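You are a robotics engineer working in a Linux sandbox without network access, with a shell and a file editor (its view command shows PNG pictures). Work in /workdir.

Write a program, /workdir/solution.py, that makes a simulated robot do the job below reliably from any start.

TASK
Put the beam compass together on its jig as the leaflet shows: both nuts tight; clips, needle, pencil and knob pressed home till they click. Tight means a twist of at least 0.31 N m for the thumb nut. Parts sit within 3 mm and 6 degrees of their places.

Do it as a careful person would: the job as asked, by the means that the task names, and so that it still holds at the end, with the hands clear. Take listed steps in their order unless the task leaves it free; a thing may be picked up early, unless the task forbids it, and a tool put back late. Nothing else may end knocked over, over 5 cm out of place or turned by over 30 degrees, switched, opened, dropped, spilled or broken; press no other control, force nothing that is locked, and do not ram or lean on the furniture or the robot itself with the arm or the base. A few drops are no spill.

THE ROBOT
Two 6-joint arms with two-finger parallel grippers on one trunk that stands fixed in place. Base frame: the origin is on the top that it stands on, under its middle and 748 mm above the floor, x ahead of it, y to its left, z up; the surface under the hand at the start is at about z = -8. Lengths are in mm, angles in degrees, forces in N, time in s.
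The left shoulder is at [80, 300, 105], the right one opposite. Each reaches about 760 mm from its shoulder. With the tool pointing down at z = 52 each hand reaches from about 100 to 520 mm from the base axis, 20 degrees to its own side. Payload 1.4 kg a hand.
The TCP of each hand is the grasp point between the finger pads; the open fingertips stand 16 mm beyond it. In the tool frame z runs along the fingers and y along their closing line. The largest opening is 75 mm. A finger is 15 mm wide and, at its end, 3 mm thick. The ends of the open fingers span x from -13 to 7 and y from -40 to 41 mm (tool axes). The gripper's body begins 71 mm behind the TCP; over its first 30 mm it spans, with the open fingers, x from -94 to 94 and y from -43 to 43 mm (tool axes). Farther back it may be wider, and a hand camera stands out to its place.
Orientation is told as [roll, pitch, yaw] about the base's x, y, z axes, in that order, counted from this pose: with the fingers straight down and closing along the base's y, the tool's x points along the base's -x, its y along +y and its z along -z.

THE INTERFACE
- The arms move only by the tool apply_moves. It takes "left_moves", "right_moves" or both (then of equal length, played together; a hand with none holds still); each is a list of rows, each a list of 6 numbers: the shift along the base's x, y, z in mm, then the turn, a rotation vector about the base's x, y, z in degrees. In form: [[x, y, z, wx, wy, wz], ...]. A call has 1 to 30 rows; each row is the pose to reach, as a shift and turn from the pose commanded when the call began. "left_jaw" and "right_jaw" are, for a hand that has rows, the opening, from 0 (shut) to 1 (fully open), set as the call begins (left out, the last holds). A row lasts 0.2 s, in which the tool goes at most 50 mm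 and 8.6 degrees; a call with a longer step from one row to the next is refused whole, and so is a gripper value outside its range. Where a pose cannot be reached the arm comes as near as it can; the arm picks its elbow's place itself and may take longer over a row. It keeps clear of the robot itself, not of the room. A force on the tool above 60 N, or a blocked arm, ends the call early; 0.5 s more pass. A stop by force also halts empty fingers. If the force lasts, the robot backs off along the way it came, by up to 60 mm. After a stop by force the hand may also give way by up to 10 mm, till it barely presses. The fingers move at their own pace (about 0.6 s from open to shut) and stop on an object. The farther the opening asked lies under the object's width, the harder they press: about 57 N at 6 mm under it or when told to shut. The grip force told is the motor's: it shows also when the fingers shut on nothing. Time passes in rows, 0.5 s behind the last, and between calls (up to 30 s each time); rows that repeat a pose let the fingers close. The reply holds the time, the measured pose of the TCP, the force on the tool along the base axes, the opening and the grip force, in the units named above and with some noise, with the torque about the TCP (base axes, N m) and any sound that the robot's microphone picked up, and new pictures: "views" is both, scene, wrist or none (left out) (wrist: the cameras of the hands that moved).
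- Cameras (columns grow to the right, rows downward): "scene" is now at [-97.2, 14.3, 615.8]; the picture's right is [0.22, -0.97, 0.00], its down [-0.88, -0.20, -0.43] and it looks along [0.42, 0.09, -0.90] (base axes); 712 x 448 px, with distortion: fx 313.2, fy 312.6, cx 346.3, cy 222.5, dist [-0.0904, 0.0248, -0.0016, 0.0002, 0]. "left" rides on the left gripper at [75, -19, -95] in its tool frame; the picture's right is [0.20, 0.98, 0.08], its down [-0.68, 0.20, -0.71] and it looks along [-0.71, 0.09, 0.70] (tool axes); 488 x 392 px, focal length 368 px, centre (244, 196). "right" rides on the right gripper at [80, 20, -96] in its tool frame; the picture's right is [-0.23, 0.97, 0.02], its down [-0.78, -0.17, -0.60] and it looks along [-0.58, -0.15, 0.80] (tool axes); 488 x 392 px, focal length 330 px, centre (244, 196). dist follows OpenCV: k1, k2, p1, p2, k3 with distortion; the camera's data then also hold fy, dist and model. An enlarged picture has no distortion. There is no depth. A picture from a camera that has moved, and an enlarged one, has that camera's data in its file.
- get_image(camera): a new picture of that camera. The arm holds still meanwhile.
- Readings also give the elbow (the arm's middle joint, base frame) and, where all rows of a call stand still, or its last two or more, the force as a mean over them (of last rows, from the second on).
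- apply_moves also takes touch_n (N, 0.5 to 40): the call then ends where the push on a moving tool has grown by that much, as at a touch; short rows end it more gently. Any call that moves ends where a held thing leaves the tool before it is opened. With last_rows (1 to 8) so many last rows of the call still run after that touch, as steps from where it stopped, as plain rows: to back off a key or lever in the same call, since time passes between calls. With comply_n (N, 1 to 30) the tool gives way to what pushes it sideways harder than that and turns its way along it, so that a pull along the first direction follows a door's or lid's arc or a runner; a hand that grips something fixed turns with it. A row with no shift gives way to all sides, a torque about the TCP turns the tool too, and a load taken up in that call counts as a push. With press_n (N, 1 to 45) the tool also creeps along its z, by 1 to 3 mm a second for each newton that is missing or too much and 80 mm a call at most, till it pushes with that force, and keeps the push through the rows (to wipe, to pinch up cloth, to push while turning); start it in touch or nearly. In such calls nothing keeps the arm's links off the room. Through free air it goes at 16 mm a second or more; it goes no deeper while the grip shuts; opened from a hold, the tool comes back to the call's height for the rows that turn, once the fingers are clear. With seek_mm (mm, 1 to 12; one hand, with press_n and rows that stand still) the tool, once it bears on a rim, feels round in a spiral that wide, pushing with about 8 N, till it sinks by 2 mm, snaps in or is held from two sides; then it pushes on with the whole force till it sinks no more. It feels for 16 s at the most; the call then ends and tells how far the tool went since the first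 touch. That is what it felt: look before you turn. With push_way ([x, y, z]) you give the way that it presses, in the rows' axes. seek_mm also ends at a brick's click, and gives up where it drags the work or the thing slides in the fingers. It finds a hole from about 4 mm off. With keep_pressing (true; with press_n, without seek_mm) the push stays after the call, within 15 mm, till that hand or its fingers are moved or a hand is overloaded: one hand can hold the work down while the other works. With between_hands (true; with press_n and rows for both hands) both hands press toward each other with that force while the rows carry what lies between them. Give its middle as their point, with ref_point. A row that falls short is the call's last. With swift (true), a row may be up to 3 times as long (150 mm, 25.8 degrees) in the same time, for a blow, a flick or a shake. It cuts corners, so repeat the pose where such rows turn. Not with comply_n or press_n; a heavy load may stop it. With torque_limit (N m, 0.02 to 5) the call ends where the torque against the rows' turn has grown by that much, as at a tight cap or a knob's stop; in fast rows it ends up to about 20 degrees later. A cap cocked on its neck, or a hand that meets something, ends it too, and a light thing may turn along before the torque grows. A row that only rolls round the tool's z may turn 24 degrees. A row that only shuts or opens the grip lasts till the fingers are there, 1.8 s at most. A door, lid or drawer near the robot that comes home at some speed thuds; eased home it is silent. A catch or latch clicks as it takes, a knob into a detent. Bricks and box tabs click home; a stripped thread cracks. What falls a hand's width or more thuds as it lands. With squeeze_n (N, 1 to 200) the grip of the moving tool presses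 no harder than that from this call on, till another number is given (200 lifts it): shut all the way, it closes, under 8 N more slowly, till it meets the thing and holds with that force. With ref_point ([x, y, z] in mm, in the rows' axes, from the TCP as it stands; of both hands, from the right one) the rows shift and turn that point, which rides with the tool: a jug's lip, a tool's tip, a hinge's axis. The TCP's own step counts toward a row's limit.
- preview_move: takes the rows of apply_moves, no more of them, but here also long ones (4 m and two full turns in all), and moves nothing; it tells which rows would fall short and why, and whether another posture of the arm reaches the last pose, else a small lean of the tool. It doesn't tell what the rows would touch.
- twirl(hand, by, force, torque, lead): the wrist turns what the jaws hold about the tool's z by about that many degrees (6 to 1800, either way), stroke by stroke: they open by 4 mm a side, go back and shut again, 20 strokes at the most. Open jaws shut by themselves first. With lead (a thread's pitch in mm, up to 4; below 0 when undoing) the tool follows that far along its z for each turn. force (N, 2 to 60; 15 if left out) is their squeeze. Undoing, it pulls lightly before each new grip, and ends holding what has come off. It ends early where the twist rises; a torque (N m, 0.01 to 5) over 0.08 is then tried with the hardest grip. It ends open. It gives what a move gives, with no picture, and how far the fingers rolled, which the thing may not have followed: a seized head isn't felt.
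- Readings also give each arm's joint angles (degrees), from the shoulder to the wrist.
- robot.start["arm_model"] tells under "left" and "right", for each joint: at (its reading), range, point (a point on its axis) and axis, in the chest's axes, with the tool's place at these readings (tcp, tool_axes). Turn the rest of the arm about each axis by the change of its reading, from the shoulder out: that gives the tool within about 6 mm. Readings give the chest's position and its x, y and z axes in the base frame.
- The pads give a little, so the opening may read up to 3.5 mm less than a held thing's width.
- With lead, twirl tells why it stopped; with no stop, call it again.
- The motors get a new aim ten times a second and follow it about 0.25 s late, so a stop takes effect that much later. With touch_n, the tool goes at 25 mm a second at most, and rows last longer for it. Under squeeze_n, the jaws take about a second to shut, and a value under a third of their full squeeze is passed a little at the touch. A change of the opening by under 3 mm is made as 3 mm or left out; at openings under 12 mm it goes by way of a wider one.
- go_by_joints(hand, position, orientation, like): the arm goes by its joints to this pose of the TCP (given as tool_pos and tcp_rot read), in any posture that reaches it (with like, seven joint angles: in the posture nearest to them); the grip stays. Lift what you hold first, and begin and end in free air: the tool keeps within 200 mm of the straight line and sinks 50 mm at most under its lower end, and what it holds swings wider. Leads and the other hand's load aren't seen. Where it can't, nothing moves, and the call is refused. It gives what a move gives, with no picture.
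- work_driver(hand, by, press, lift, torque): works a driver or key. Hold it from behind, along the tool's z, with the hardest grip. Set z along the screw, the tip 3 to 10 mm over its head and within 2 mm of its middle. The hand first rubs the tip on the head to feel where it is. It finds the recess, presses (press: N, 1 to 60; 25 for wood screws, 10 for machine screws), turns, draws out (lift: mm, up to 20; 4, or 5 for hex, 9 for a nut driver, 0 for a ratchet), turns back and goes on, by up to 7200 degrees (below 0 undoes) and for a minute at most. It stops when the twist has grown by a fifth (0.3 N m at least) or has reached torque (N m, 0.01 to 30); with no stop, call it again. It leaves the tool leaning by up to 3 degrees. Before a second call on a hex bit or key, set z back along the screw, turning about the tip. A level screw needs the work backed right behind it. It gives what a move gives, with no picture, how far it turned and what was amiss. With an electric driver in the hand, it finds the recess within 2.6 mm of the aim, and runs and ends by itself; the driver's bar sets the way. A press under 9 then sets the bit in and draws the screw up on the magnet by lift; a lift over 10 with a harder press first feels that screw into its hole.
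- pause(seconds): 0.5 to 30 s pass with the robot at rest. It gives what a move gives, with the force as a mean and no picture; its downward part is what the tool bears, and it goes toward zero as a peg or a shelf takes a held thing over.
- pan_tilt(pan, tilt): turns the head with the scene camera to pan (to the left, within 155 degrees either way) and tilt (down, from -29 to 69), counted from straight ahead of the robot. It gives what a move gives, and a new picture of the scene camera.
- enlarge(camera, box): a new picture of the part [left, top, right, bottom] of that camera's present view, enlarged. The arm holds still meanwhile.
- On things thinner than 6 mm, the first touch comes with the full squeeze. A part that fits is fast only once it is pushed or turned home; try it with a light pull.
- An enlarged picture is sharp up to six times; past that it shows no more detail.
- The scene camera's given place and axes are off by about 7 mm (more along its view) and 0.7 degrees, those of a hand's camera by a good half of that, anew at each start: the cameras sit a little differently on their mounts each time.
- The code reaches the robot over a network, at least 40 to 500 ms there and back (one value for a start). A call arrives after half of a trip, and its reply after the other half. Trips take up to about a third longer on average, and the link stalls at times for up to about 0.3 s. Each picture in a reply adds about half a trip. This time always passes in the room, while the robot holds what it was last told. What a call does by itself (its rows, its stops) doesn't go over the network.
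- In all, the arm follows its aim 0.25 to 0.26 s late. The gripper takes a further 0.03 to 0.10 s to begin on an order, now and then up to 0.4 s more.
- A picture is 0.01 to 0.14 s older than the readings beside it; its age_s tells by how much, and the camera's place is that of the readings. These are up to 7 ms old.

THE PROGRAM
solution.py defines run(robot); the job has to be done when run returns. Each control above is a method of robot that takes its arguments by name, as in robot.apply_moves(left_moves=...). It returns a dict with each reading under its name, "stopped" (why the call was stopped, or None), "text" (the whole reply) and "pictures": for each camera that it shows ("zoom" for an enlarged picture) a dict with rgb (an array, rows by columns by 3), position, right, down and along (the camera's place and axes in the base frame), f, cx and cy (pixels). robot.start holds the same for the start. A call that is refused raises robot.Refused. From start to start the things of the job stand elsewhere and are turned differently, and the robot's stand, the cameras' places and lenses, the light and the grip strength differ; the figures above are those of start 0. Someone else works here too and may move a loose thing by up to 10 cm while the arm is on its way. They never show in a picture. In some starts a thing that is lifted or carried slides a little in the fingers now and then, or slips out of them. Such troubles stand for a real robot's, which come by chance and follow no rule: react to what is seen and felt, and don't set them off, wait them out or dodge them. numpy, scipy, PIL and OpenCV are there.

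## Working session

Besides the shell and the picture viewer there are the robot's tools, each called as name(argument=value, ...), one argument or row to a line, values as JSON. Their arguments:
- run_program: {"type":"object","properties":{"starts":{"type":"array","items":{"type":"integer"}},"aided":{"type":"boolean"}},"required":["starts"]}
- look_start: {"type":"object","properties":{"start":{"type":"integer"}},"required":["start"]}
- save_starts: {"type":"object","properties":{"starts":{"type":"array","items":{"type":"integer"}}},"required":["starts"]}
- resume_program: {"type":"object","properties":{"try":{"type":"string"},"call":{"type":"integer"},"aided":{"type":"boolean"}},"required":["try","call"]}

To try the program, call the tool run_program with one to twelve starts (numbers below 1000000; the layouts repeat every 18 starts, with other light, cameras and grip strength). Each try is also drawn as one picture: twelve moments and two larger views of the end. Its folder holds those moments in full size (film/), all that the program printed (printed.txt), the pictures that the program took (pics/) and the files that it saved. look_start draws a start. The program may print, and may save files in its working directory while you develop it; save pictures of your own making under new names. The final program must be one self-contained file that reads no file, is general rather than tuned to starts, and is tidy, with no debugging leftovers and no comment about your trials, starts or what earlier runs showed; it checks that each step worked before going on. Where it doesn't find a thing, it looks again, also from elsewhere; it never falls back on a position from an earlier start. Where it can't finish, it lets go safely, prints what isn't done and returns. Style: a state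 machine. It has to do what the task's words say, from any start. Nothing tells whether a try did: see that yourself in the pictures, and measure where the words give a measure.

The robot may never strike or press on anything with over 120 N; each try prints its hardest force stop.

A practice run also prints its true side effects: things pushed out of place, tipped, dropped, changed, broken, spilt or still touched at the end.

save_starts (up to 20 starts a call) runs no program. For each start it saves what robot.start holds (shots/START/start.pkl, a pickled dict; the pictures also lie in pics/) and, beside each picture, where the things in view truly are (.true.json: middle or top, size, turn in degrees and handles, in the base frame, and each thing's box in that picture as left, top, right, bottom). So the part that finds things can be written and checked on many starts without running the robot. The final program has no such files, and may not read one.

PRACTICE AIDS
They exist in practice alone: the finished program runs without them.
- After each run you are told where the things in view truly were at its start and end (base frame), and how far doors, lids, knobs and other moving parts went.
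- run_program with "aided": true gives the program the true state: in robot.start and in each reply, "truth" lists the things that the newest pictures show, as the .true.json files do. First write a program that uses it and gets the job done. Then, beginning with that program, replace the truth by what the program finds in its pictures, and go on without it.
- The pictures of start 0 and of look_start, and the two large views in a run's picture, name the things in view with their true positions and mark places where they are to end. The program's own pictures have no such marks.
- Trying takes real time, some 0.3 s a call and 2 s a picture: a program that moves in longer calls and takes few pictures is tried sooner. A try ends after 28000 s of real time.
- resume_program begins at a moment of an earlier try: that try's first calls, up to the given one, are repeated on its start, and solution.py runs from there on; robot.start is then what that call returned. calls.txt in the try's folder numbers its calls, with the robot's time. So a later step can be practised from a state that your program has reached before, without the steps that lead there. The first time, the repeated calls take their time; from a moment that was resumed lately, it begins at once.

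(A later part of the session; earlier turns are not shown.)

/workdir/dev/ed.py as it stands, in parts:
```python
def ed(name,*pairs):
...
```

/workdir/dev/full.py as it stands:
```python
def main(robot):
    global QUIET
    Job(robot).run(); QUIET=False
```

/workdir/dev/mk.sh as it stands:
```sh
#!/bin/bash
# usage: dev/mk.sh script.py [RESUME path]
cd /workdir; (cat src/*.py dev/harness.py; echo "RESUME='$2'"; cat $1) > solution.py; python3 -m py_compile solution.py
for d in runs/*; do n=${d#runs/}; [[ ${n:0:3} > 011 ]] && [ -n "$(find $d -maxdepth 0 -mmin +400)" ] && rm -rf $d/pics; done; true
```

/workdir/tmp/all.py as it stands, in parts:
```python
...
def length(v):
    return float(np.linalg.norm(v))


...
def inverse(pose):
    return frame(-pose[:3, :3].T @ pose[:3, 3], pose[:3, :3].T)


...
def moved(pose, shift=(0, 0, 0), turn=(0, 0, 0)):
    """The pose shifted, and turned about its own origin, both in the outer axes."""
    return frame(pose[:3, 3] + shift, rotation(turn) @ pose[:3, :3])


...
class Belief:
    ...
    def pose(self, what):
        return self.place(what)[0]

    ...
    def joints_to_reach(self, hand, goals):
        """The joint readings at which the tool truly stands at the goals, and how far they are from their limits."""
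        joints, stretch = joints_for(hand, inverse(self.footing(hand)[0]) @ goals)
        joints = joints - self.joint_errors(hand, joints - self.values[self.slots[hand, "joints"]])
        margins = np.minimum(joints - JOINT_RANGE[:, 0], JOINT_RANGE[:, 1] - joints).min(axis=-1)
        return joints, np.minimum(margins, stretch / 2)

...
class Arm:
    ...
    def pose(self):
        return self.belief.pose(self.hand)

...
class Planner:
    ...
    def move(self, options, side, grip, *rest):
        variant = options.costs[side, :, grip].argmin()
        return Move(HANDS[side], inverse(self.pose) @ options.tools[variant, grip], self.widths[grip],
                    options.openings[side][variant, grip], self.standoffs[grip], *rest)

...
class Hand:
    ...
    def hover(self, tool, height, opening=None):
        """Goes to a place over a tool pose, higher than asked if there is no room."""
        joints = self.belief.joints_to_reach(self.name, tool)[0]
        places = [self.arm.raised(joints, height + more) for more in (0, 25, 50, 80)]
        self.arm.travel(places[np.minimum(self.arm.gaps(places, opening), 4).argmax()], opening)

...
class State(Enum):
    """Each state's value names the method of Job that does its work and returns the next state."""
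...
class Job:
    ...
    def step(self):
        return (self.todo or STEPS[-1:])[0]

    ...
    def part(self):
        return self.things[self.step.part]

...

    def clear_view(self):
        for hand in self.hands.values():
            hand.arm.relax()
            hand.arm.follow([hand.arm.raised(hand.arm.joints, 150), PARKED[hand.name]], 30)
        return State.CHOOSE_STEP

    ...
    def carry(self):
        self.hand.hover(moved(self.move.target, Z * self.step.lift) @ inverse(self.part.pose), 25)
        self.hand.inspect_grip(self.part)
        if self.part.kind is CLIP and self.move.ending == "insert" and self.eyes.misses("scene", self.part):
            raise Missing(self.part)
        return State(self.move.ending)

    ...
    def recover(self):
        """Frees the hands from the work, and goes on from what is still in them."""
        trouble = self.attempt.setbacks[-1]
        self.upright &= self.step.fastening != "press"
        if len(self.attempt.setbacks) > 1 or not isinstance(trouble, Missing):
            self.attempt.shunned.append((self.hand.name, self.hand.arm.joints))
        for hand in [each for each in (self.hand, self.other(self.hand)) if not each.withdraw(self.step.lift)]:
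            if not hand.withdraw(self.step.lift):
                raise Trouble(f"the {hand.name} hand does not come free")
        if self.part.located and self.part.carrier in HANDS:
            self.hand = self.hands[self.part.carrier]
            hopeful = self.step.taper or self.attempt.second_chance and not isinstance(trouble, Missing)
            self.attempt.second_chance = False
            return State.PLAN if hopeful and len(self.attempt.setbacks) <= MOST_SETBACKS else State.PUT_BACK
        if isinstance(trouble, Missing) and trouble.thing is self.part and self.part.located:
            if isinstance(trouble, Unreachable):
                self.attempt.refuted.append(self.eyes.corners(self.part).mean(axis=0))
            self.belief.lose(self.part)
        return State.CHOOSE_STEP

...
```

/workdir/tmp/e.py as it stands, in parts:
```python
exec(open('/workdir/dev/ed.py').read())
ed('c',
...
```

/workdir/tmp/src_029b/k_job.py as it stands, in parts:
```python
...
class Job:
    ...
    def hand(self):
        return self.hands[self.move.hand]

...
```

```bash
cd /workdir && cat dev/ed.py && python3 - <<'E'
exec(open('/workdir/dev/ed.py').read())
ed('k', '''        self.hand.hover(moved(self.move.target, Z * self.step.lift) @ inverse(self.part.pose), 25)
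        return State.SET_DOWN
''', '''        if length((self.belief.pose(self.part) - self.move.target)[:2, 3]) > 15:
            self.hand.hover(moved(self.move.target, Z * self.step.lift) @ inverse(self.part.pose), 25)
        return State.SET_DOWN
''', '''            self.attempt.shunned.append((self.hand.name, self.hand.arm.joints))
''', '''            self.attempt.shunned.append((self.hand.name, self.failed_posture()))
''', '''    def clear_view(self):
''', '''    def failed_posture(self):
        """The joint angles at which the working hand got into trouble or, if it never set out, those it was bound for."""
        if self.hand.parked and self.move and self.part.located:
            return self.belief.joints_to_reach(self.hand.name, self.belief.pose(self.part) @ self.move.tool)[0]
        return self.hand.arm.joints

    def clear_view(self):
''')
E
rm -rf bak/src_04[679] bak/src_052; cp -r src bak/src_053
# prune old runs
for d in runs/*; do n=${d#runs/}; if [[ ${n:0:3} < 044 ]]; then rm -rf $d/pics $d/film $d/ov; fi; done; du -sh runs; du -sh runs/* | sort -h | tail -5; cat dev/harness.py
```

```text
def ed(name,*pairs):
    import glob
    p=glob.glob(f'/workdir/src/{name}_*.py')[0] if len(name)==1 else '/workdir/'+name; s=open(p).read()
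    for a,b in zip(pairs[::2],pairs[1::2]):
        if isinstance(a,tuple):
            i=s.index(a[0]); j=s.index(a[1],i) if a[1] else len(s); s=s[:i]+b+s[j:]
        else:
            assert a in s,(name,a); s=s.replace(a,b)
    open(p,'w').write(s)
14G	runs
280M	runs/030_start3
282M	runs/030_start6
282M	runs/040_start139
313M	runs/041_start147
640M	runs/029_start12


# ===================== development harness (not part of the final program)
import pickle, os, sys, time, traceback, re
np.set_printoptions(precision=2, suppress=True, linewidth=200)
class Dev: calls=0; file=None; link=None; truth={}; last=None; job=None
def log(*a):
    if Dev.file is None: Dev.file=open('log.txt','w',buffering=1)
    print(f"{Dev.calls} {Dev.link.reading['time_s'] if Dev.link else 0:.0f}s",*a,file=Dev.file)
_call=Link.call
def call(self,name,**k):
    Dev.link=self; Dev.calls+=1
    try: r=_call(self,name,**k)
    except Trouble as e: log('REFUSED',e); raise
    for t in r.get('truth') or []: Dev.truth[t['name'],tuple(t.get('centre',()))]=dict(t,call=Dev.calls)
    if name=='preview_move' and 'short' in r['text']: log('  preview',r['text'][:330].replace('\n',' | '))
    if name not in('enlarge','get_image','preview_move'):
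        extra=[l for l in r['text'].split('\n') if l and not re.match(r'(time_s|left_|right_|chest|head pan|truth|stops so far|.*joints allow)',l)]
        if r['stopped'] or (extra and name!='pan_tilt') or name in('twirl',) or 'sound' in r: log('  CALL',name,{a:b for a,b in k.items() if 'moves' not in a},' | '.join(extra)[:400])
    return r
Link.call=call
_sight=Eyes.sight
def sight(self,pic,t,*a):
    s=_sight(self,pic,t,*a); Dev.sights=getattr(Dev,'sights',[])[-3:]+[s]; return s
Eyes.sight=sight
_observe=Eyes.observe
def observe(self,pic,t,*a):
    Dev.sights=[]; B=self.belief; M0,S0=B.relative(self.viewer(pic),t); D0=B.doubt(S0); r=_observe(self,pic,t,*a); M,_=B.relative(self.viewer(pic),t)
    d=step_between(M0,M)
    log('   see',pic.camera,t.name,r,' '.join(f'[{s.score:.2f} e{s.edges:.2f} b{s.bare_edges:.2f} c{s.colour:.2f} sh{s.share:.2f} su{s.surprise:.0f}]' for s in Dev.sights if s),f'd {length(d[:3]):.1f}mm {length(d[3:]):.1f}deg')
    if DUMP: 
        os.makedirs('dump',exist_ok=True); sh={id(v):k for k,v in _shared().items()}
        pickle.dump(dict(camera=pic.camera,white=pic.white,f=pic.focal,c=pic.centre+.5,jpg=cv2.imencode('.jpg',pic.rgb[...,::-1],[1,95,cv2.IMWRITE_JPEG_SAMPLING_FACTOR,cv2.IMWRITE_JPEG_SAMPLING_FACTOR_444])[1],kind=sh[id(t.kind)],M0=M0,M=M,doubt=D0,ok=r,best=max(filter(None,Dev.sights),key=lambda s:s.score).pose if any(Dev.sights) else None,
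            screens=[(_shapes()[id(a)],b,c) for a,b,c in self.screens(pic,t,M0)]),open(f'dump/{Dev.calls:04d}_{t.name.replace(" ","")}.pkl','wb'))
    if OVERLAYS:
        if not hasattr(pic,'ov'): pic.ov=pic.rgb.copy(); pic.n=Dev.calls
        o=Outline(pic,t.kind.shape,M,self.screens(pic,t,M),600); q=np.round(o.pixels).astype(int)
        for dx,dy in((0,0),(1,0),(0,1),(1,1)): pic.ov[q[:,1]+dy,q[:,0]+dx]=(0,255,0) if r else (255,0,255)
        os.makedirs('ov',exist_ok=True); cv2.imwrite(f'ov/{pic.n:04d}.jpg',pic.ov[...,::-1])
    return r
Eyes.observe=observe
OVERLAYS=True; DUMP=False
def _shapes(): return {**{id(v.shape):k+'.shape' for k,v in globals().items() if isinstance(v,Kind)},**{id(v):f'FINGERS[{k}]' for k,v in FINGERS.items()},**{id(v):f'ARM_BODY[{k}]' for k,v in ARM_BODY.items()},id(CAMERA_BODY):'CAMERA_BODY'}
def _shared(): return {k:v for k,v in globals().items() if isinstance(v,(Kind,Shape)) or (isinstance(v,type) and v.__module__==Kind.__module__)}
def checkpoint(job,tag):
    ids={id(v):k for k,v in _shared().items()}; ids[id(job.link.robot)]='robot'; ids[id(job.finder.tiles)]='tiles'
    class P(pickle.Pickler):
        def persistent_id(s,o): return ids.get(id(o))
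    os.makedirs('ck',exist_ok=True)
    with open(f'ck/{Dev.calls}.pkl','wb') as f: P(f).dump((job,Dev.calls,Dev.truth))
    log('CHECKPOINT',tag,f'cpu {time.process_time():.0f}')
def restore(path,robot):
    class U(pickle.Unpickler):
        def persistent_load(s,k): return robot if k=='robot' else {} if k=='tiles' else globals()[k]
    job,Dev.calls,Dev.truth=U(open(path,'rb')).load(); Dev.link=job.link
    if 'hand' not in job.__dict__: job.hand=job.hands[job.move.hand if job.move else 'left']
    job.__dict__.setdefault('upright',False); job.__dict__.setdefault('helping_steps',[]); job.assembly.board=job.things['beam board']
    if int(re.search(r'runs/(\d+)',path)[1])<39:
        for h in job.hands.values(): h.arm.lags={w:FRICTION_LAG.copy() for w in(-1,1)}
    b=job.things['head board']
    if not b.kind.fittings:
        a,c=b.kind.shape.high[:2]; b.kind=head_board_kind(min(a,c),max(a,c))
        if a>c: b.pose=b.pose@frame(turn=Z*90); job.belief.placed={}
    return job
def photo(job,cam,point,border,tag=''):
    p=job.eyes.snap(cam,np.array(point,float),border); os.makedirs('ov',exist_ok=True); cv2.imwrite(f'ov/{Dev.calls:04d}.jpg',p.rgb[...,::-1]); log('photo',cam,tag)
def watcher(J,hand,point,dist=260):
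    v=J.hands[hand].viewpoints(point,dist); cams=J.belief.frames(hand,v)[:,6]@J.eyes.mount[hand]; other=J.hands[HANDS[hand=='left']].arm.pose[:3,3]
    d=np.linalg.norm(J.belief.frames(hand,v)[:,6,:2,3]-other[:2],axis=1)-0.5*cams[:,2,3]; J.hands[hand].arm.travel(v[d.argmax()],75)
def run(robot):
    try: main(robot)
    except Exception: log('\n'.join(l for l in traceback.format_exc().split('\n') if not l.startswith('    '))); print('crashed')
    log('END cpu',round(time.process_time()))
    if QUIET: robot.pan_tilt(pan=0,tilt=-29)
QUIET=True
def aim(self,look,miss,allowed,tries,*a):
    def m():
        s,p=miss(); ax=unit(allowed.T); log('  miss',ax@s,'F',self.link.force(self.name)); Dev.n+=1; return s,p
    Dev.n=0; r=_aim(self,look,m,allowed,tries,*a)
    if tries>5 or r>1: log(' aim',Dev.n,round(r,1))
    return r
_aim=Hand.aim; Hand.aim=aim
def _wrap(name):
    f=getattr(Job,name)
    def g(J):
        if name in('choose_step','insert','press','brace','screw','recover','set_down','hand_over','carry','inspect','take'): checkpoint(J,name+(' '+J.step.part if J.todo else ''))
        t=time.process_time(); step=J.step if J.todo else None
        try: r=f(J)
        except Trouble as e:
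            log('TROUBLE',name,e)
            if len(J.attempt.setbacks)>=MAXTROUBLE: raise RuntimeError('too many')
            raise
        if name=='survey': log('SURVEY',round(J.belief.scale,3),*[f"{t.name}{carry(J.belief.pose(t),t.kind.shape.middle).round() if t.located else ' MISSING'}" for t in J.things.values()])
        if name=='stand_up' and not J.upright: log('STOOD UP',J.hand.name,round(J.move.cost,1))
        if name=='inspect':
            for s in STEPS: log('FINAL',s.part,J.assembly.offset(s).round(1))
        if name in('plan','approach','brace','press','hand_over') and J.move: m=J.move; log('PLAN',step.part,m.hand,m.ending,f'cost {m.cost:.1f} open {m.opening:.0f} lean {angle_between((J.belief.pose(J.part)@m.tool)[:3,2],-Z):.0f}/{angle_between((m.target@m.tool)[:3,2],-Z) if m.target is not None else 0:.0f} cpu {time.process_time()-t:.1f}')
        if name in('insert','verify','place'): log(name.upper(),step.part,J.assembly.offset(step).round(1))
        return r
    g.__name__=name; setattr(Job,name,g)
MAXTROUBLE=7
def examine(self,c,t,p):
    r=_examine(self,c,t,p); log('  exam',c,t.name,round(r[0],2),carry(r[1],t.kind.shape.middle).round(),'up',r[1][2,:3].round(1)); return r
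_examine=Finder.examine; Finder.examine=examine
for _s in State:
    if _s.value and hasattr(Job,_s.value): _wrap(_s.value)
def wind(self,step,g):
    a=self.arm.joints[5]; h=self.assembly.height(step); r=_wind(self,step,g); log(' wind',round(h,1),round(a-self.arm.joints[5]),r); return r
_wind=Hand.wind; Hand.wind=wind
def push(self,q,f):
    p=self.pose; r=_push(self,q,f); log('  push',self.hand[0],f.round(),'F',self.link.force(self.hand).round(),self.link.moment(self.hand).round(1),'d',step_between(p,self.pose).round(1),self.link.clicked); return r
_push=Arm.push; Arm.push=push
def dip(self,point,depth,*a):
    z=self.pose[2,3]; _dip(self,point,depth,*a); log(' dip',round(depth,1),round(z-self.pose[2,3],1),self.link.force(self.hand))
_dip=Arm.dip; Arm.dip=dip
def nudge(self,steps):
    q=self.motors.copy(); _nudge(self,steps); log('  nudge',steps,'got',self.motors-q)
_nudge=Arm.nudge; Arm.nudge=nudge
def follow(self,way,pace,*a,**k):
    q=self.joints.copy(); lags={w:l.copy() for w,l in self.lags.items()}; _follow(self,way,pace,*a,**k)
    if k.get('free',True):
        with open('lags.txt','a') as f: print(*np.r_[HANDS.index(self.hand),pace,self.joints,joint_loads(self.hand,self.joints),self.ways,way[-1]-(way[-2] if len(way)>1 else q),np.where(self.ways>0,lags[1],lags[-1])+(way[-1]-self.joints)*self.ways].round(2),file=f)
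_follow=Arm.follow; Arm.follow=follow
def settle(self,t):
    p=self.belief.pose(t)[:3,3].copy(); _settle(self,t); log('  exam settle',t.name,(self.belief.pose(t)[:3,3]-p).round(1))
def watch(self,step,*c):
    r=_watch(self,step,*c)
    if sys._getframe(1).f_code.co_name=='tipped': log(' tipped',self.offset(step).round(1))
    return r
_watch=Assembly.watch; Assembly.watch=watch
_settle=Finder.settle; Finder.settle=settle
```

```bash
cd /workdir && du -sh runs/029_start12/* runs/041_start147/* | sort -h | tail -8; for d in runs/*; do n=${d#runs/}; if [[ ${n:0:3} < 044 ]]; then rm -rf $d/dump; fi; if [[ ${n:0:3} < 038 ]]; then rm -rf $d/ck; fi; done; du -sh runs; dev/mk.sh dev/full.py; sync
```

```text
124K	runs/029_start12/solution.py
152K	runs/041_start147/solution.py
196K	runs/041_start147/log.txt
268K	runs/029_start12/log.txt
1.4M	runs/029_start12/film.png
1.4M	runs/041_start147/film.png
312M	runs/041_start147/ck
639M	runs/029_start12/ck
8.9G	runs
```

run_program(
  starts=[221,227,230,225,226],
  aided=true,
)

```text
start 221: the program ran to its end; ended at 2521 s after 1388 calls; force stops 0; side effects: none; picture: runs/053_start221/film.png
truly, at the start (base frame, mm): needle head middle [381.0, 98.0, 17.0], turned 63.0 degrees; pencil head middle [382.0, 242.0, 26.0], turned 178.0 degrees; compass beam middle [318.0, -308.0, 15.0], turned -179.0 degrees; pressure pad middle [311.0, 290.0, 11.0], turned -101.0 degrees; pressure pad middle [296.0, 211.0, 11.0], turned -101.0 degrees; thumb nut middle [282.0, 318.0, 6.0], turned 155.0 degrees; end clip middle [303.0, -171.0, -2.0], turned -100.0 degrees; thumb nut middle [376.0, 163.0, 6.0], turned -86.0 degrees; end clip middle [164.0, -259.0, -2.0], turned 66.0 degrees; compass needle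 middle [189.0, -213.0, 52.0], turned 79.0 degrees; holder pencil middle [216.0, -278.0, 59.0], turned 94.0 degrees; wooden knob middle [354.0, -204.0, 11.0], turned 129.0 degrees; head board middle [310.0, 249.0, -1.0], turned -101.0 degrees; beam board middle [317.0, -262.0, 22.0], turned -89.0 degrees; flag middle [382.0, 530.0, 9.0], its own corners [[350.0, 455.0, -5.0], [324.0, 553.0, -8.0], [332.0, 618.0, -8.0], [476.0, 492.0, -7.0]], 36% lying open; white t-shirt middle [302.0, -560.0, 30.0], its own corners (two of the hem, then the upper outer ends) [[305.0, -498.0, -4.0], [306.0, -561.0, -4.0], [206.0, -595.0, -4.0], [382.0, -515.0, -4.0]], the middle of its top edge [295.0, -650.0, -2.0], 19% lying open
truly, at the end (base frame, mm): needle head middle [267.0, 76.0, 71.0], turned -93.0 degrees; pencil head middle [260.0, -68.0, 71.0], turned -93.0 degrees; compass beam middle [277.0, 4.0, 73.0], turned -93.0 degrees; pressure pad middle [280.0, 76.0, 85.0], turned -95.0 degrees; thumb nut middle [273.0, -69.0, 95.0], turned -152.0 degrees; end clip middle [272.0, -104.0, 77.0], turned -93.0 degrees; thumb nut middle [279.0, 75.0, 95.0], turned 17.0 degrees; end clip middle [281.0, 111.0, 77.0], turned 87.0 degrees; compass needle middle [251.0, 76.0, 67.0], turned 94.0 degrees; holder pencil middle [244.0, -67.0, 72.0], turned 140.0 degrees; wooden knob middle [251.0, 76.0, 122.0], turned -48.0 degrees; beam board middle [319.0, -256.0, 22.0], turned -87.0 degrees; white t-shirt middle [302.0, -560.0, 30.0], its own corners (two of the hem, then the upper outer ends) [[305.0, -498.0, -4.0], [306.0, -561.0, -4.0], [206.0, -595.0, -4.0], [382.0, -515.0, -4.0]], the middle of its top edge [295.0, -650.0, -2.0], 19% lying open; head board middle [310.0, 249.0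, -1.0], turned -101.0 degrees; flag middle [382.0, 530.0, 9.0], its own corners [[350.0, 455.0, -5.0], [324.0, 553.0, -8.0], [332.0, 618.0, -8.0], [476.0, 492.0, -7.0]], 36% lying open; laundry tray middle [296.0, -559.0, 18.0], turned -93.0 degrees
TAKE: the clip 2 is not where it should be
The compass is assembled.

start 227: the program ran to its end; ended at 2403 s after 1165 calls; force stops 0; side effects: beam bar is still touched; beam clip is still touched; picture: runs/053_start227/film.png
truly, at the start (base frame, mm): needle head middle [405.0, 287.0, 37.0], turned -81.0 degrees; pencil head middle [362.0, 369.0, 37.0], turned -135.0 degrees; compass beam middle [292.0, -288.0, 26.0], turned 171.0 degrees; pressure pad middle [324.0, 338.0, 20.0], turned -88.0 degrees; pressure pad middle [326.0, 262.0, 20.0], turned -88.0 degrees; thumb nut middle [249.0, 319.0, 15.0], turned 144.0 degrees; end clip middle [365.0, -136.0, 7.0], turned -21.0 degrees; thumb nut middle [401.0, 106.0, 7.0], turned 110.0 degrees; end clip middle [171.0, -123.0, 10.0], turned 78.0 degrees; compass needle middle [184.0, -171.0, 70.0], turned -99.0 degrees; holder pencil middle [176.0, -223.0, 75.0], turned -99.0 degrees; wooden knob middle [314.0, -178.0, 22.0], turned 21.0 degrees; head board middle [331.0, 300.0, 8.0], turned -88.0 degrees; beam board middle [300.0, -238.0, 34.0], turned -99.0 degrees; flag middle [441.0, 538.0, 18.0], its own corners [[403.0, 467.0, 4.0], [386.0, 567.0, 0.0], [400.0, 631.0, 0.0], [532.0, 492.0, 1.0]], 36% lying open; white t-shirt middle [261.0, -539.0, 38.0], its own corners (two of the hem, then the upper outer ends) [[269.0, -478.0, 5.0], [265.0, -541.0, 5.0], [162.0, -565.0, 4.0], [345.0, -502.0, 4.0]], the middle of its top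 edge [245.0, -629.0, 7.0], 19% lying open
truly, at the end (base frame, mm): needle head middle [285.0, 104.0, 88.0], turned -98.0 degrees; pencil head middle [263.0, -53.0, 88.0], turned -98.0 degrees; compass beam middle [288.0, 24.0, 90.0], turned -98.0 degrees; pressure pad middle [299.0, 103.0, 103.0], turned -99.0 degrees; pressure pad middle [277.0, -56.0, 103.0], turned -99.0 degrees; thumb nut middle [277.0, -55.0, 114.0], turned 72.0 degrees; end clip middle [272.0, -93.0, 94.0], turned -97.0 degrees; thumb nut middle [300.0, 102.0, 114.0], turned -34.0 degrees; end clip middle [305.0, 142.0, 94.0], turned -99.0 degrees; compass needle middle [173.0, -170.0, 70.0], turned -98.0 degrees; wooden knob middle [225.0, -208.0, 21.0], turned -74.0 degrees; compass jig middle [272.0, 26.0, 46.0], turned -98.0 degrees; head board middle [331.0, 300.0, 8.0], turned -88.0 degrees; beam board middle [291.0, -236.0, 34.0], turned -98.0 degrees; compass leaflet middle [591.0, -40.0, 132.0], turned -96.0 degrees; flag middle [441.0, 538.0, 18.0], its own corners [[403.0, 467.0, 4.0], [386.0, 567.0, 0.0], [400.0, 631.0, 0.0], [532.0, 492.0, 1.0]], 36% lying open
TAKE: the clip 2 is not where it should be
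TAKE: the right hand does not get into place
TAKE: the right hand does not get into place
TAKE: the right hand does not get into place
TAKE: the clip 2 is not where it should be
TAKE: the clip 2 is not where it should be
TAKE: the clip 2 is not where it should be
crashed

start 230: the program ran to its end; ended at 2361 s after 1381 calls; force stops 0; side effects: none; picture: runs/053_start230/film.png
truly, at the start (base frame, mm): needle head middle [344.0, 161.0, 22.0], turned 137.0 degrees; pencil head middle [356.0, 350.0, 31.0], turned 72.0 degrees; compass beam middle [264.0, -263.0, 20.0], turned 1.0 degrees; pressure pad middle [258.0, 320.0, 17.0], turned -77.0 degrees; pressure pad middle [276.0, 242.0, 17.0], turned -77.0 degrees; thumb nut middle [161.0, 281.0, 12.0], turned 173.0 degrees; end clip middle [142.0, -195.0, 12.0], turned 1.0 degrees; thumb nut middle [239.0, 213.0, 12.0], turned -113.0 degrees; end clip middle [319.0, -163.0, 12.0], turned 136.0 degrees; compass needle middle [150.0, -209.0, 58.0], turned 111.0 degrees; holder pencil middle [153.0, -177.0, 63.0], turned 50.0 degrees; wooden knob middle [134.0, -110.0, 8.0], turned -24.0 degrees; head board middle [273.0, 282.0, 5.0], turned -77.0 degrees; beam board middle [263.0, -219.0, 27.0], turned -89.0 degrees; white t-shirt middle [294.0, -536.0, 35.0], its own corners (two of the hem, then the upper outer ends) [[294.0, -474.0, 2.0], [298.0, -537.0, 2.0], [199.0, -574.0, 1.0], [372.0, -488.0, 2.0]], the middle of its top edge [289.0, -627.0, 4.0], 19% lying open; laundry tray middle [288.0, -535.0, 23.0], turned -91.0 degrees
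truly, at the end (base frame, mm): needle head middle [236.0, 96.0, 74.0], turned -90.0 degrees; pencil head middle [235.0, -44.0, 74.0], turned -91.0 degrees; compass beam middle [248.0, 26.0, 77.0], turned 90.0 degrees; pressure pad middle [248.0, 96.0, 88.0], turned -93.0 degrees; pressure pad middle [247.0, -44.0, 88.0], turned -93.0 degrees; thumb nut middle [247.0, -44.0, 98.0], turned 77.0 degrees; end clip middle [249.0, 131.0, 80.0], turned 89.0 degrees; thumb nut middle [248.0, 96.0, 98.0], turned -58.0 degrees; end clip middle [247.0, -78.0, 80.0], turned 90.0 degrees; compass needle middle [220.0, 96.0, 71.0], turned 27.0 degrees; holder pencil middle [219.0, -44.0, 75.0], turned 117.0 degrees; wooden knob middle [220.0, 96.0, 124.0], turned 75.0 degrees; white t-shirt middle [294.0, -536.0, 35.0], its own corners (two of the hem, then the upper outer ends) [[294.0, -474.0, 2.0], [298.0, -537.0, 2.0], [199.0, -574.0, 1.0], [372.0, -488.0, 2.0]], the middle of its top edge [289.0, -627.0, 4.0], 19% lying open; head board middle [273.0, 282.0, 5.0], turned -77.0 degrees; laundry tray middle [288.0, -535.0, 23.0], turned -91.0 degrees; beam board middle [264.0, -217.0, 27.0], turned -89.0 degrees
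TAKE: the clip 1 is not where it should be
CARRY: the left arm has no free way
The compass is assembled.

start 225: the program ran to its end; ended at 665 s after 536 calls; force stops 0; side effects: none; picture: runs/053_start225/film.png
truly, at the start (base frame, mm): needle head middle [479.0, 407.0, 21.0], turned -134.0 degrees; pencil head middle [511.0, 609.0, 30.0], turned 129.0 degrees; compass beam middle [313.0, 2.0, 19.0], turned 169.0 degrees; pressure pad middle [409.0, 629.0, 16.0], turned -103.0 degrees; pressure pad middle [393.0, 559.0, 16.0], turned -103.0 degrees; thumb nut middle [325.0, 631.0, 11.0], turned 23.0 degrees; end clip middle [323.0, 38.0, 10.0], turned 132.0 degrees; thumb nut middle [335.0, 520.0, 2.0], turned -40.0 degrees; end clip middle [396.0, 47.0, 10.0], turned 36.0 degrees; compass needle middle [236.0, 115.0, 58.0], turned -154.0 degrees; holder pencil middle [213.0, 65.0, 63.0], turned 43.0 degrees; wooden knob middle [412.0, 205.0, 7.0], turned -157.0 degrees; white t-shirt middle [294.0, -238.0, 34.0], its own corners (two of the hem, then the upper outer ends) [[307.0, -177.0, 1.0], [298.0, -240.0, 1.0], [194.0, -257.0, 1.0], [380.0, -207.0, 1.0]], the middle of its top edge [272.0, -326.0, 3.0], 19% lying open; laundry tray middle [289.0, -236.0, 25.0], turned -102.0 degrees; head board middle [407.0, 592.0, 4.0], turned -103.0 degrees; compass jig middle [344.0, 324.0, 37.0], turned -102.0 degrees
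truly, at the end (base frame, mm): needle head middle [529.0, 455.0, 7.0], turned 58.0 degrees; thumb nut middle [325.0, 631.0, 11.0], turned 23.0 degrees; thumb nut middle [335.0, 520.0, 2.0], turned -40.0 degrees; wooden knob middle [412.0, 205.0, 7.0], turned -157.0 degrees; compass jig middle [344.0, 324.0, 37.0], turned -102.0 degrees; head board middle [407.0, 592.0, 4.0], turned -103.0 degrees; compass leaflet middle [642.0, 241.0, 128.0], turned -97.0 degrees
CARRY: the left arm did not get there: stopped in row 5 (left hand): the held thing left the tool; the commanded pose is now the measured one
PLAN: no hand can bring the needle head to its place
PLAN: no hand can bring the needle head to its place
PLAN: no hand can bring the needle head to its place
APPROACH: the needle head is not where it was
LOCATE: the needle head was not found
PLAN: no hand can bring the needle head to its place
crashed

start 226: the program ran to its end; ended at 1938 s after 1268 calls; force stops 0; side effects: none; picture: runs/053_start226/film.png
truly, at the start (base frame, mm): needle head middle [366.0, 181.0, 16.0], turned 109.0 degrees; pencil head middle [336.0, 416.0, 25.0], turned -133.0 degrees; compass beam middle [293.0, -145.0, 6.0], turned 6.0 degrees; pressure pad middle [254.0, 369.0, 11.0], turned -81.0 degrees; pressure pad middle [266.0, 290.0, 11.0], turned 88.0 degrees; thumb nut middle [208.0, 344.0, 6.0], turned 125.0 degrees; end clip middle [277.0, -245.0, 5.0], turned 104.0 degrees; thumb nut middle [327.0, 272.0, 6.0], turned 81.0 degrees; end clip middle [230.0, -199.0, -3.0], turned 84.0 degrees; compass needle middle [266.0, -186.0, 49.0], turned 72.0 degrees; holder pencil middle [279.0, -216.0, 57.0], turned -100.0 degrees; wooden knob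 middle [396.0, -36.0, 1.0], turned 36.0 degrees; beam board middle [375.0, -203.0, 20.0], turned -84.0 degrees; head board middle [265.0, 330.0, -1.0], turned -81.0 degrees; white t-shirt middle [437.0, -474.0, 29.0], its own corners (two of the hem, then the upper outer ends) [[427.0, -412.0, -4.0], [441.0, -474.0, -4.0], [350.0, -527.0, -4.0], [506.0, -414.0, -4.0]], the middle of its top edge [447.0, -564.0, -2.0], 19% lying open; laundry tray middle [431.0, -474.0, 20.0], turned -81.0 degrees
truly, at the end (base frame, mm): needle head middle [277.0, 140.0, 68.0], turned -81.0 degrees; pencil head middle [298.0, 2.0, 68.0], turned -81.0 degrees; compass beam middle [300.0, 73.0, 70.0], turned 99.0 degrees; pressure pad middle [289.0, 142.0, 81.0], turned 97.0 degrees; thumb nut middle [311.0, 4.0, 92.0], turned -156.0 degrees; end clip middle [284.0, 176.0, 74.0], turned 99.0 degrees; thumb nut middle [289.0, 142.0, 91.0], turned 133.0 degrees; end clip middle [316.0, -29.0, 74.0], turned -81.0 degrees; compass needle middle [262.0, 138.0, 64.0], turned -64.0 degrees; holder pencil middle [283.0, 0.0, 69.0], turned -50.0 degrees; wooden knob middle [262.0, 138.0, 118.0], turned 87.0 degrees; white t-shirt middle [437.0, -474.0, 29.0], its own corners (two of the hem, then the upper outer ends) [[427.0, -412.0, -4.0], [441.0, -474.0, -4.0], [350.0, -527.0, -4.0], [506.0, -414.0, -4.0]], the middle of its top edge [447.0, -564.0, -2.0], 19% lying open; head board middle [265.0, 330.0, -1.0], turned -81.0 degrees; laundry tray middle [431.0, -474.0, 20.0], turned -81.0 degrees; beam board middle [370.0, -194.0, 20.0], turned -88.0 degrees; flag middle [300.0, 610.0, 9.0], its own corners [[284.0, 531.0, -5.0], [239.0, 621.0, -9.0], [233.0, 687.0, -9.0], [400.0, 592.0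, -8.0]], 36% lying open
truly, parts that move: light switch rocker turns from -7 (shut) to 7 (open) degrees: 7 at the start, 7 to 7 on the way, 7 at the end
The compass is assembled.
```

```bash
cd /workdir; cat dev/lg.sh dev/rg.sh; dev/lg.sh 053:225 'miss|nudge|CHECK|see|dip|aim' 260 | head -70
```

```text
#!/bin/bash
# lg.sh run pattern-to-drop
d=$(python3 -c "import sys;sys.path.insert(0,'/workdir/dev');from ov import rundir;print(rundir('$1'))"); grep -Ev "${2:-xxxx}" $d/log.txt | sed 's/\. / /g; s/\.\]/]/g; s/  */ /g; s/\[ /[/g; s/ \]/]/g; s/-0\([] ]\)/0\1/g' | cut -c1-${3:-170}
#!/bin/bash
# rg.sh run from to [drop] [width]
/workdir/dev/lg.sh $1 "${4:-nudge|CHECKP}" ${5:-120} | awk -v a=$2 -v b=$3 '$1>=a && $1<=b' | cut -d' ' -f1,3-
12 17s exam scene jig 0.18 [317 194 36] up [0 0 1]
13 17s exam scene jig 0.15 [311 171 36] up [0 0 1]
14 17s exam scene jig 0.09 [323 70 36] up [0 0 1]
15 17s exam scene jig 0.16 [319 166 36] up [0 0 1]
16 17s exam scene jig 0.17 [315 195 37] up [0 0 1]
26 33s exam scene jig 0.9 [341 333 36] up [0 0 1]
29 36s exam scene beam board 0.85 [309 51 18] up [0 0 1]
35 38s exam scene needle head 0.88 [475 410 14] up [0 0 1]
36 38s exam scene pencil head 0 [506 607 19] up [0 0 1]
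37 38s exam scene pencil head 0 [486 592 19] up [0 0 1]
38 38s exam scene pencil head 0 [522 624 5] up [0 0.6 -0.8]
39 38s exam scene pencil head 0 [586 736 5] up [0 0.6 -0.8]
40 38s exam scene pencil head 0 [494 621 2] up [-1 0 0]
48 51s exam scene pencil head 0 [593 730 5] up [0 0.6 -0.8]
49 51s exam scene pencil head 0 [592 767 5] up [0 0.6 -0.8]
50 51s exam scene pencil head 0 [630 787 2] up [1 0 0]
51 51s exam scene pencil head 0 [566 754 5] up [0 0.6 -0.8]
52 51s exam scene pencil head 0 [615 762 2] up [1 0 0]
54 57s exam scene pencil 0.03 [198 103 54] up [0.2 0 1]
55 57s exam scene pencil 0.84 [208 66 57] up [0 0 1]
56 57s exam scene needle 0.67 [232 116 52] up [-0.1 0 1]
57 57s exam scene needle 0 [209 65 52] up [0 0 1]
58 57s exam scene pad 1 0.88 [407 629 2] up [0 0 1]
59 57s exam scene pad 2 0.85 [391 560 2] up [0 0 1]
60 57s exam scene nut 1 0.87 [331 519 -9] up [0 0 1]
62 64s exam scene nut 2 0.51 [676 735 -1] up [0 1 -0.1]
63 64s exam scene nut 2 0 [513 614 6] up [0 1 0]
64 64s exam scene nut 2 0 [221 455 6] up [0 1 0]
65 64s exam scene nut 2 0 [498 722 5] up [0 0.5 0.9]
66 64s exam scene nut 2 0.52 [318 506 18] up [0.1 0.7 0.7]
68 69s exam scene nut 2 0.6 [67 316 6] up [0 0.9 -0.4]
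70 71s exam scene nut 2 0 [500 724 4] up [0 0.5 0.9]
72 72s exam scene nut 2 0 [151 334 6] up [0 1 0]
73 72s exam scene nut 2 0 [114 610 6] up [0 1 0]
75 74s exam scene nut 2 0.42 [639 711 14] up [-0.3 0.9 0.1]
81 77s exam scene clip 1 0.8 [318 40 2] up [-1 0 0]
82 77s exam scene clip 2 0.8 [393 48 -1] up [-1 0 0]
83 77s exam scene knob 0.84 [410 206 -6] up [0.1 1 0]
84 77s exam scene beam 0.75 [311 5 8] up [0 0 1]
86 84s SURVEY 0.932 jig[342 325 32] leaflet[616 246 120] beam board[317 48 18] needle head[475 409 14] pencil head MISSING pencil[208 66 57] needle[231 116 52] pad 1[406 628 2] pad 2[389 558 3] nut 1[330 518 -9] nut 2[66 317 6] clip 1[317 40 2] clip 2[392 48 0
130 176s exam settle needle [1.8 -0.5 -2.1]
130 176s PLAN needle left insert cost 0.4 open 31 lean 6/8 cpu 2.1
132 176s PLAN needle left insert cost 0.3 open 31 lean 6/7 cpu 1.6
146 195s PLAN needle left insert cost 0.1 open 0 lean 6/8 cpu 0.7
160 210s INSERT needle [-0.5 -0.4 23.7 -2.4 2 0]
173 226s exam left needle head 0.85 [477 404 15] up [0 0 1]
173 226s exam settle needle head [-0.1 0 0.9]
173 226s PLAN needle head left insert cost 0.2 open 37 lean 8/8 cpu 1.5
175 226s PLAN needle head left insert cost 0.2 open 37 lean 8/8 cpu 0.3
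191 244s PLAN needle head left insert cost 0.1 open 0 lean 8/7 cpu 0.2
192 247s CALL apply_moves {'swift': False} stopped in row 5 (left hand): the held thing left the tool; the commanded pose is now the measured one
193 247s TROUBLE carry the left arm did not get there: stopped in row 5 (left hand): the held thing left the tool; the commanded pose is now the measured one
203 260s exam scene needle head 0.21 [335 359 68] up [0.1 0.6 -0.7]
209 264s exam scene needle head 0.8 [531 454 -1] up [1 0 0]
211 271s exam left needle head 0.78 [530 453 -1] up [1 0 0]
211 271s exam settle needle head [0.2 0 0.8]
211 271s PLAN needle head left insert cost 0.1 open 0 lean 86/7 cpu 1.9
211 271s TROUBLE plan no hand can bring the needle head to its place
222 285s exam scene needle head 0.1 [362 405 77] up [0.2 -1 0]
228 288s exam scene needle head 0.77 [530 457 -1] up [1 0 0]
229 288s exam scene needle head 0.79 [530 457 0] up [1 0 0]
230 288s exam scene needle head 0.79 [531 457 -1] up [1 0 0]
231 288s exam scene needle head 0.8 [531 457 -1] up [1 0 0]
232 288s exam scene needle head 0.78 [530 457 -1] up [1 0 0]
234 300s exam left needle head 0.79 [530 456 0] up [1 0 0]
234 300s exam settle needle head [0.1 0 0.5]
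234 300s PLAN needle head left insert cost 0.1 open 0 lean 86/7 cpu 1.6
234 300s TROUBLE plan no hand can bring the needle head to its place
245 314s exam scene needle head 0.27 [336 360 69] up [0.2 0.6 -0.7]
251 317s exam scene needle head 0.78 [531 457 -1] up [1 0 0]
```

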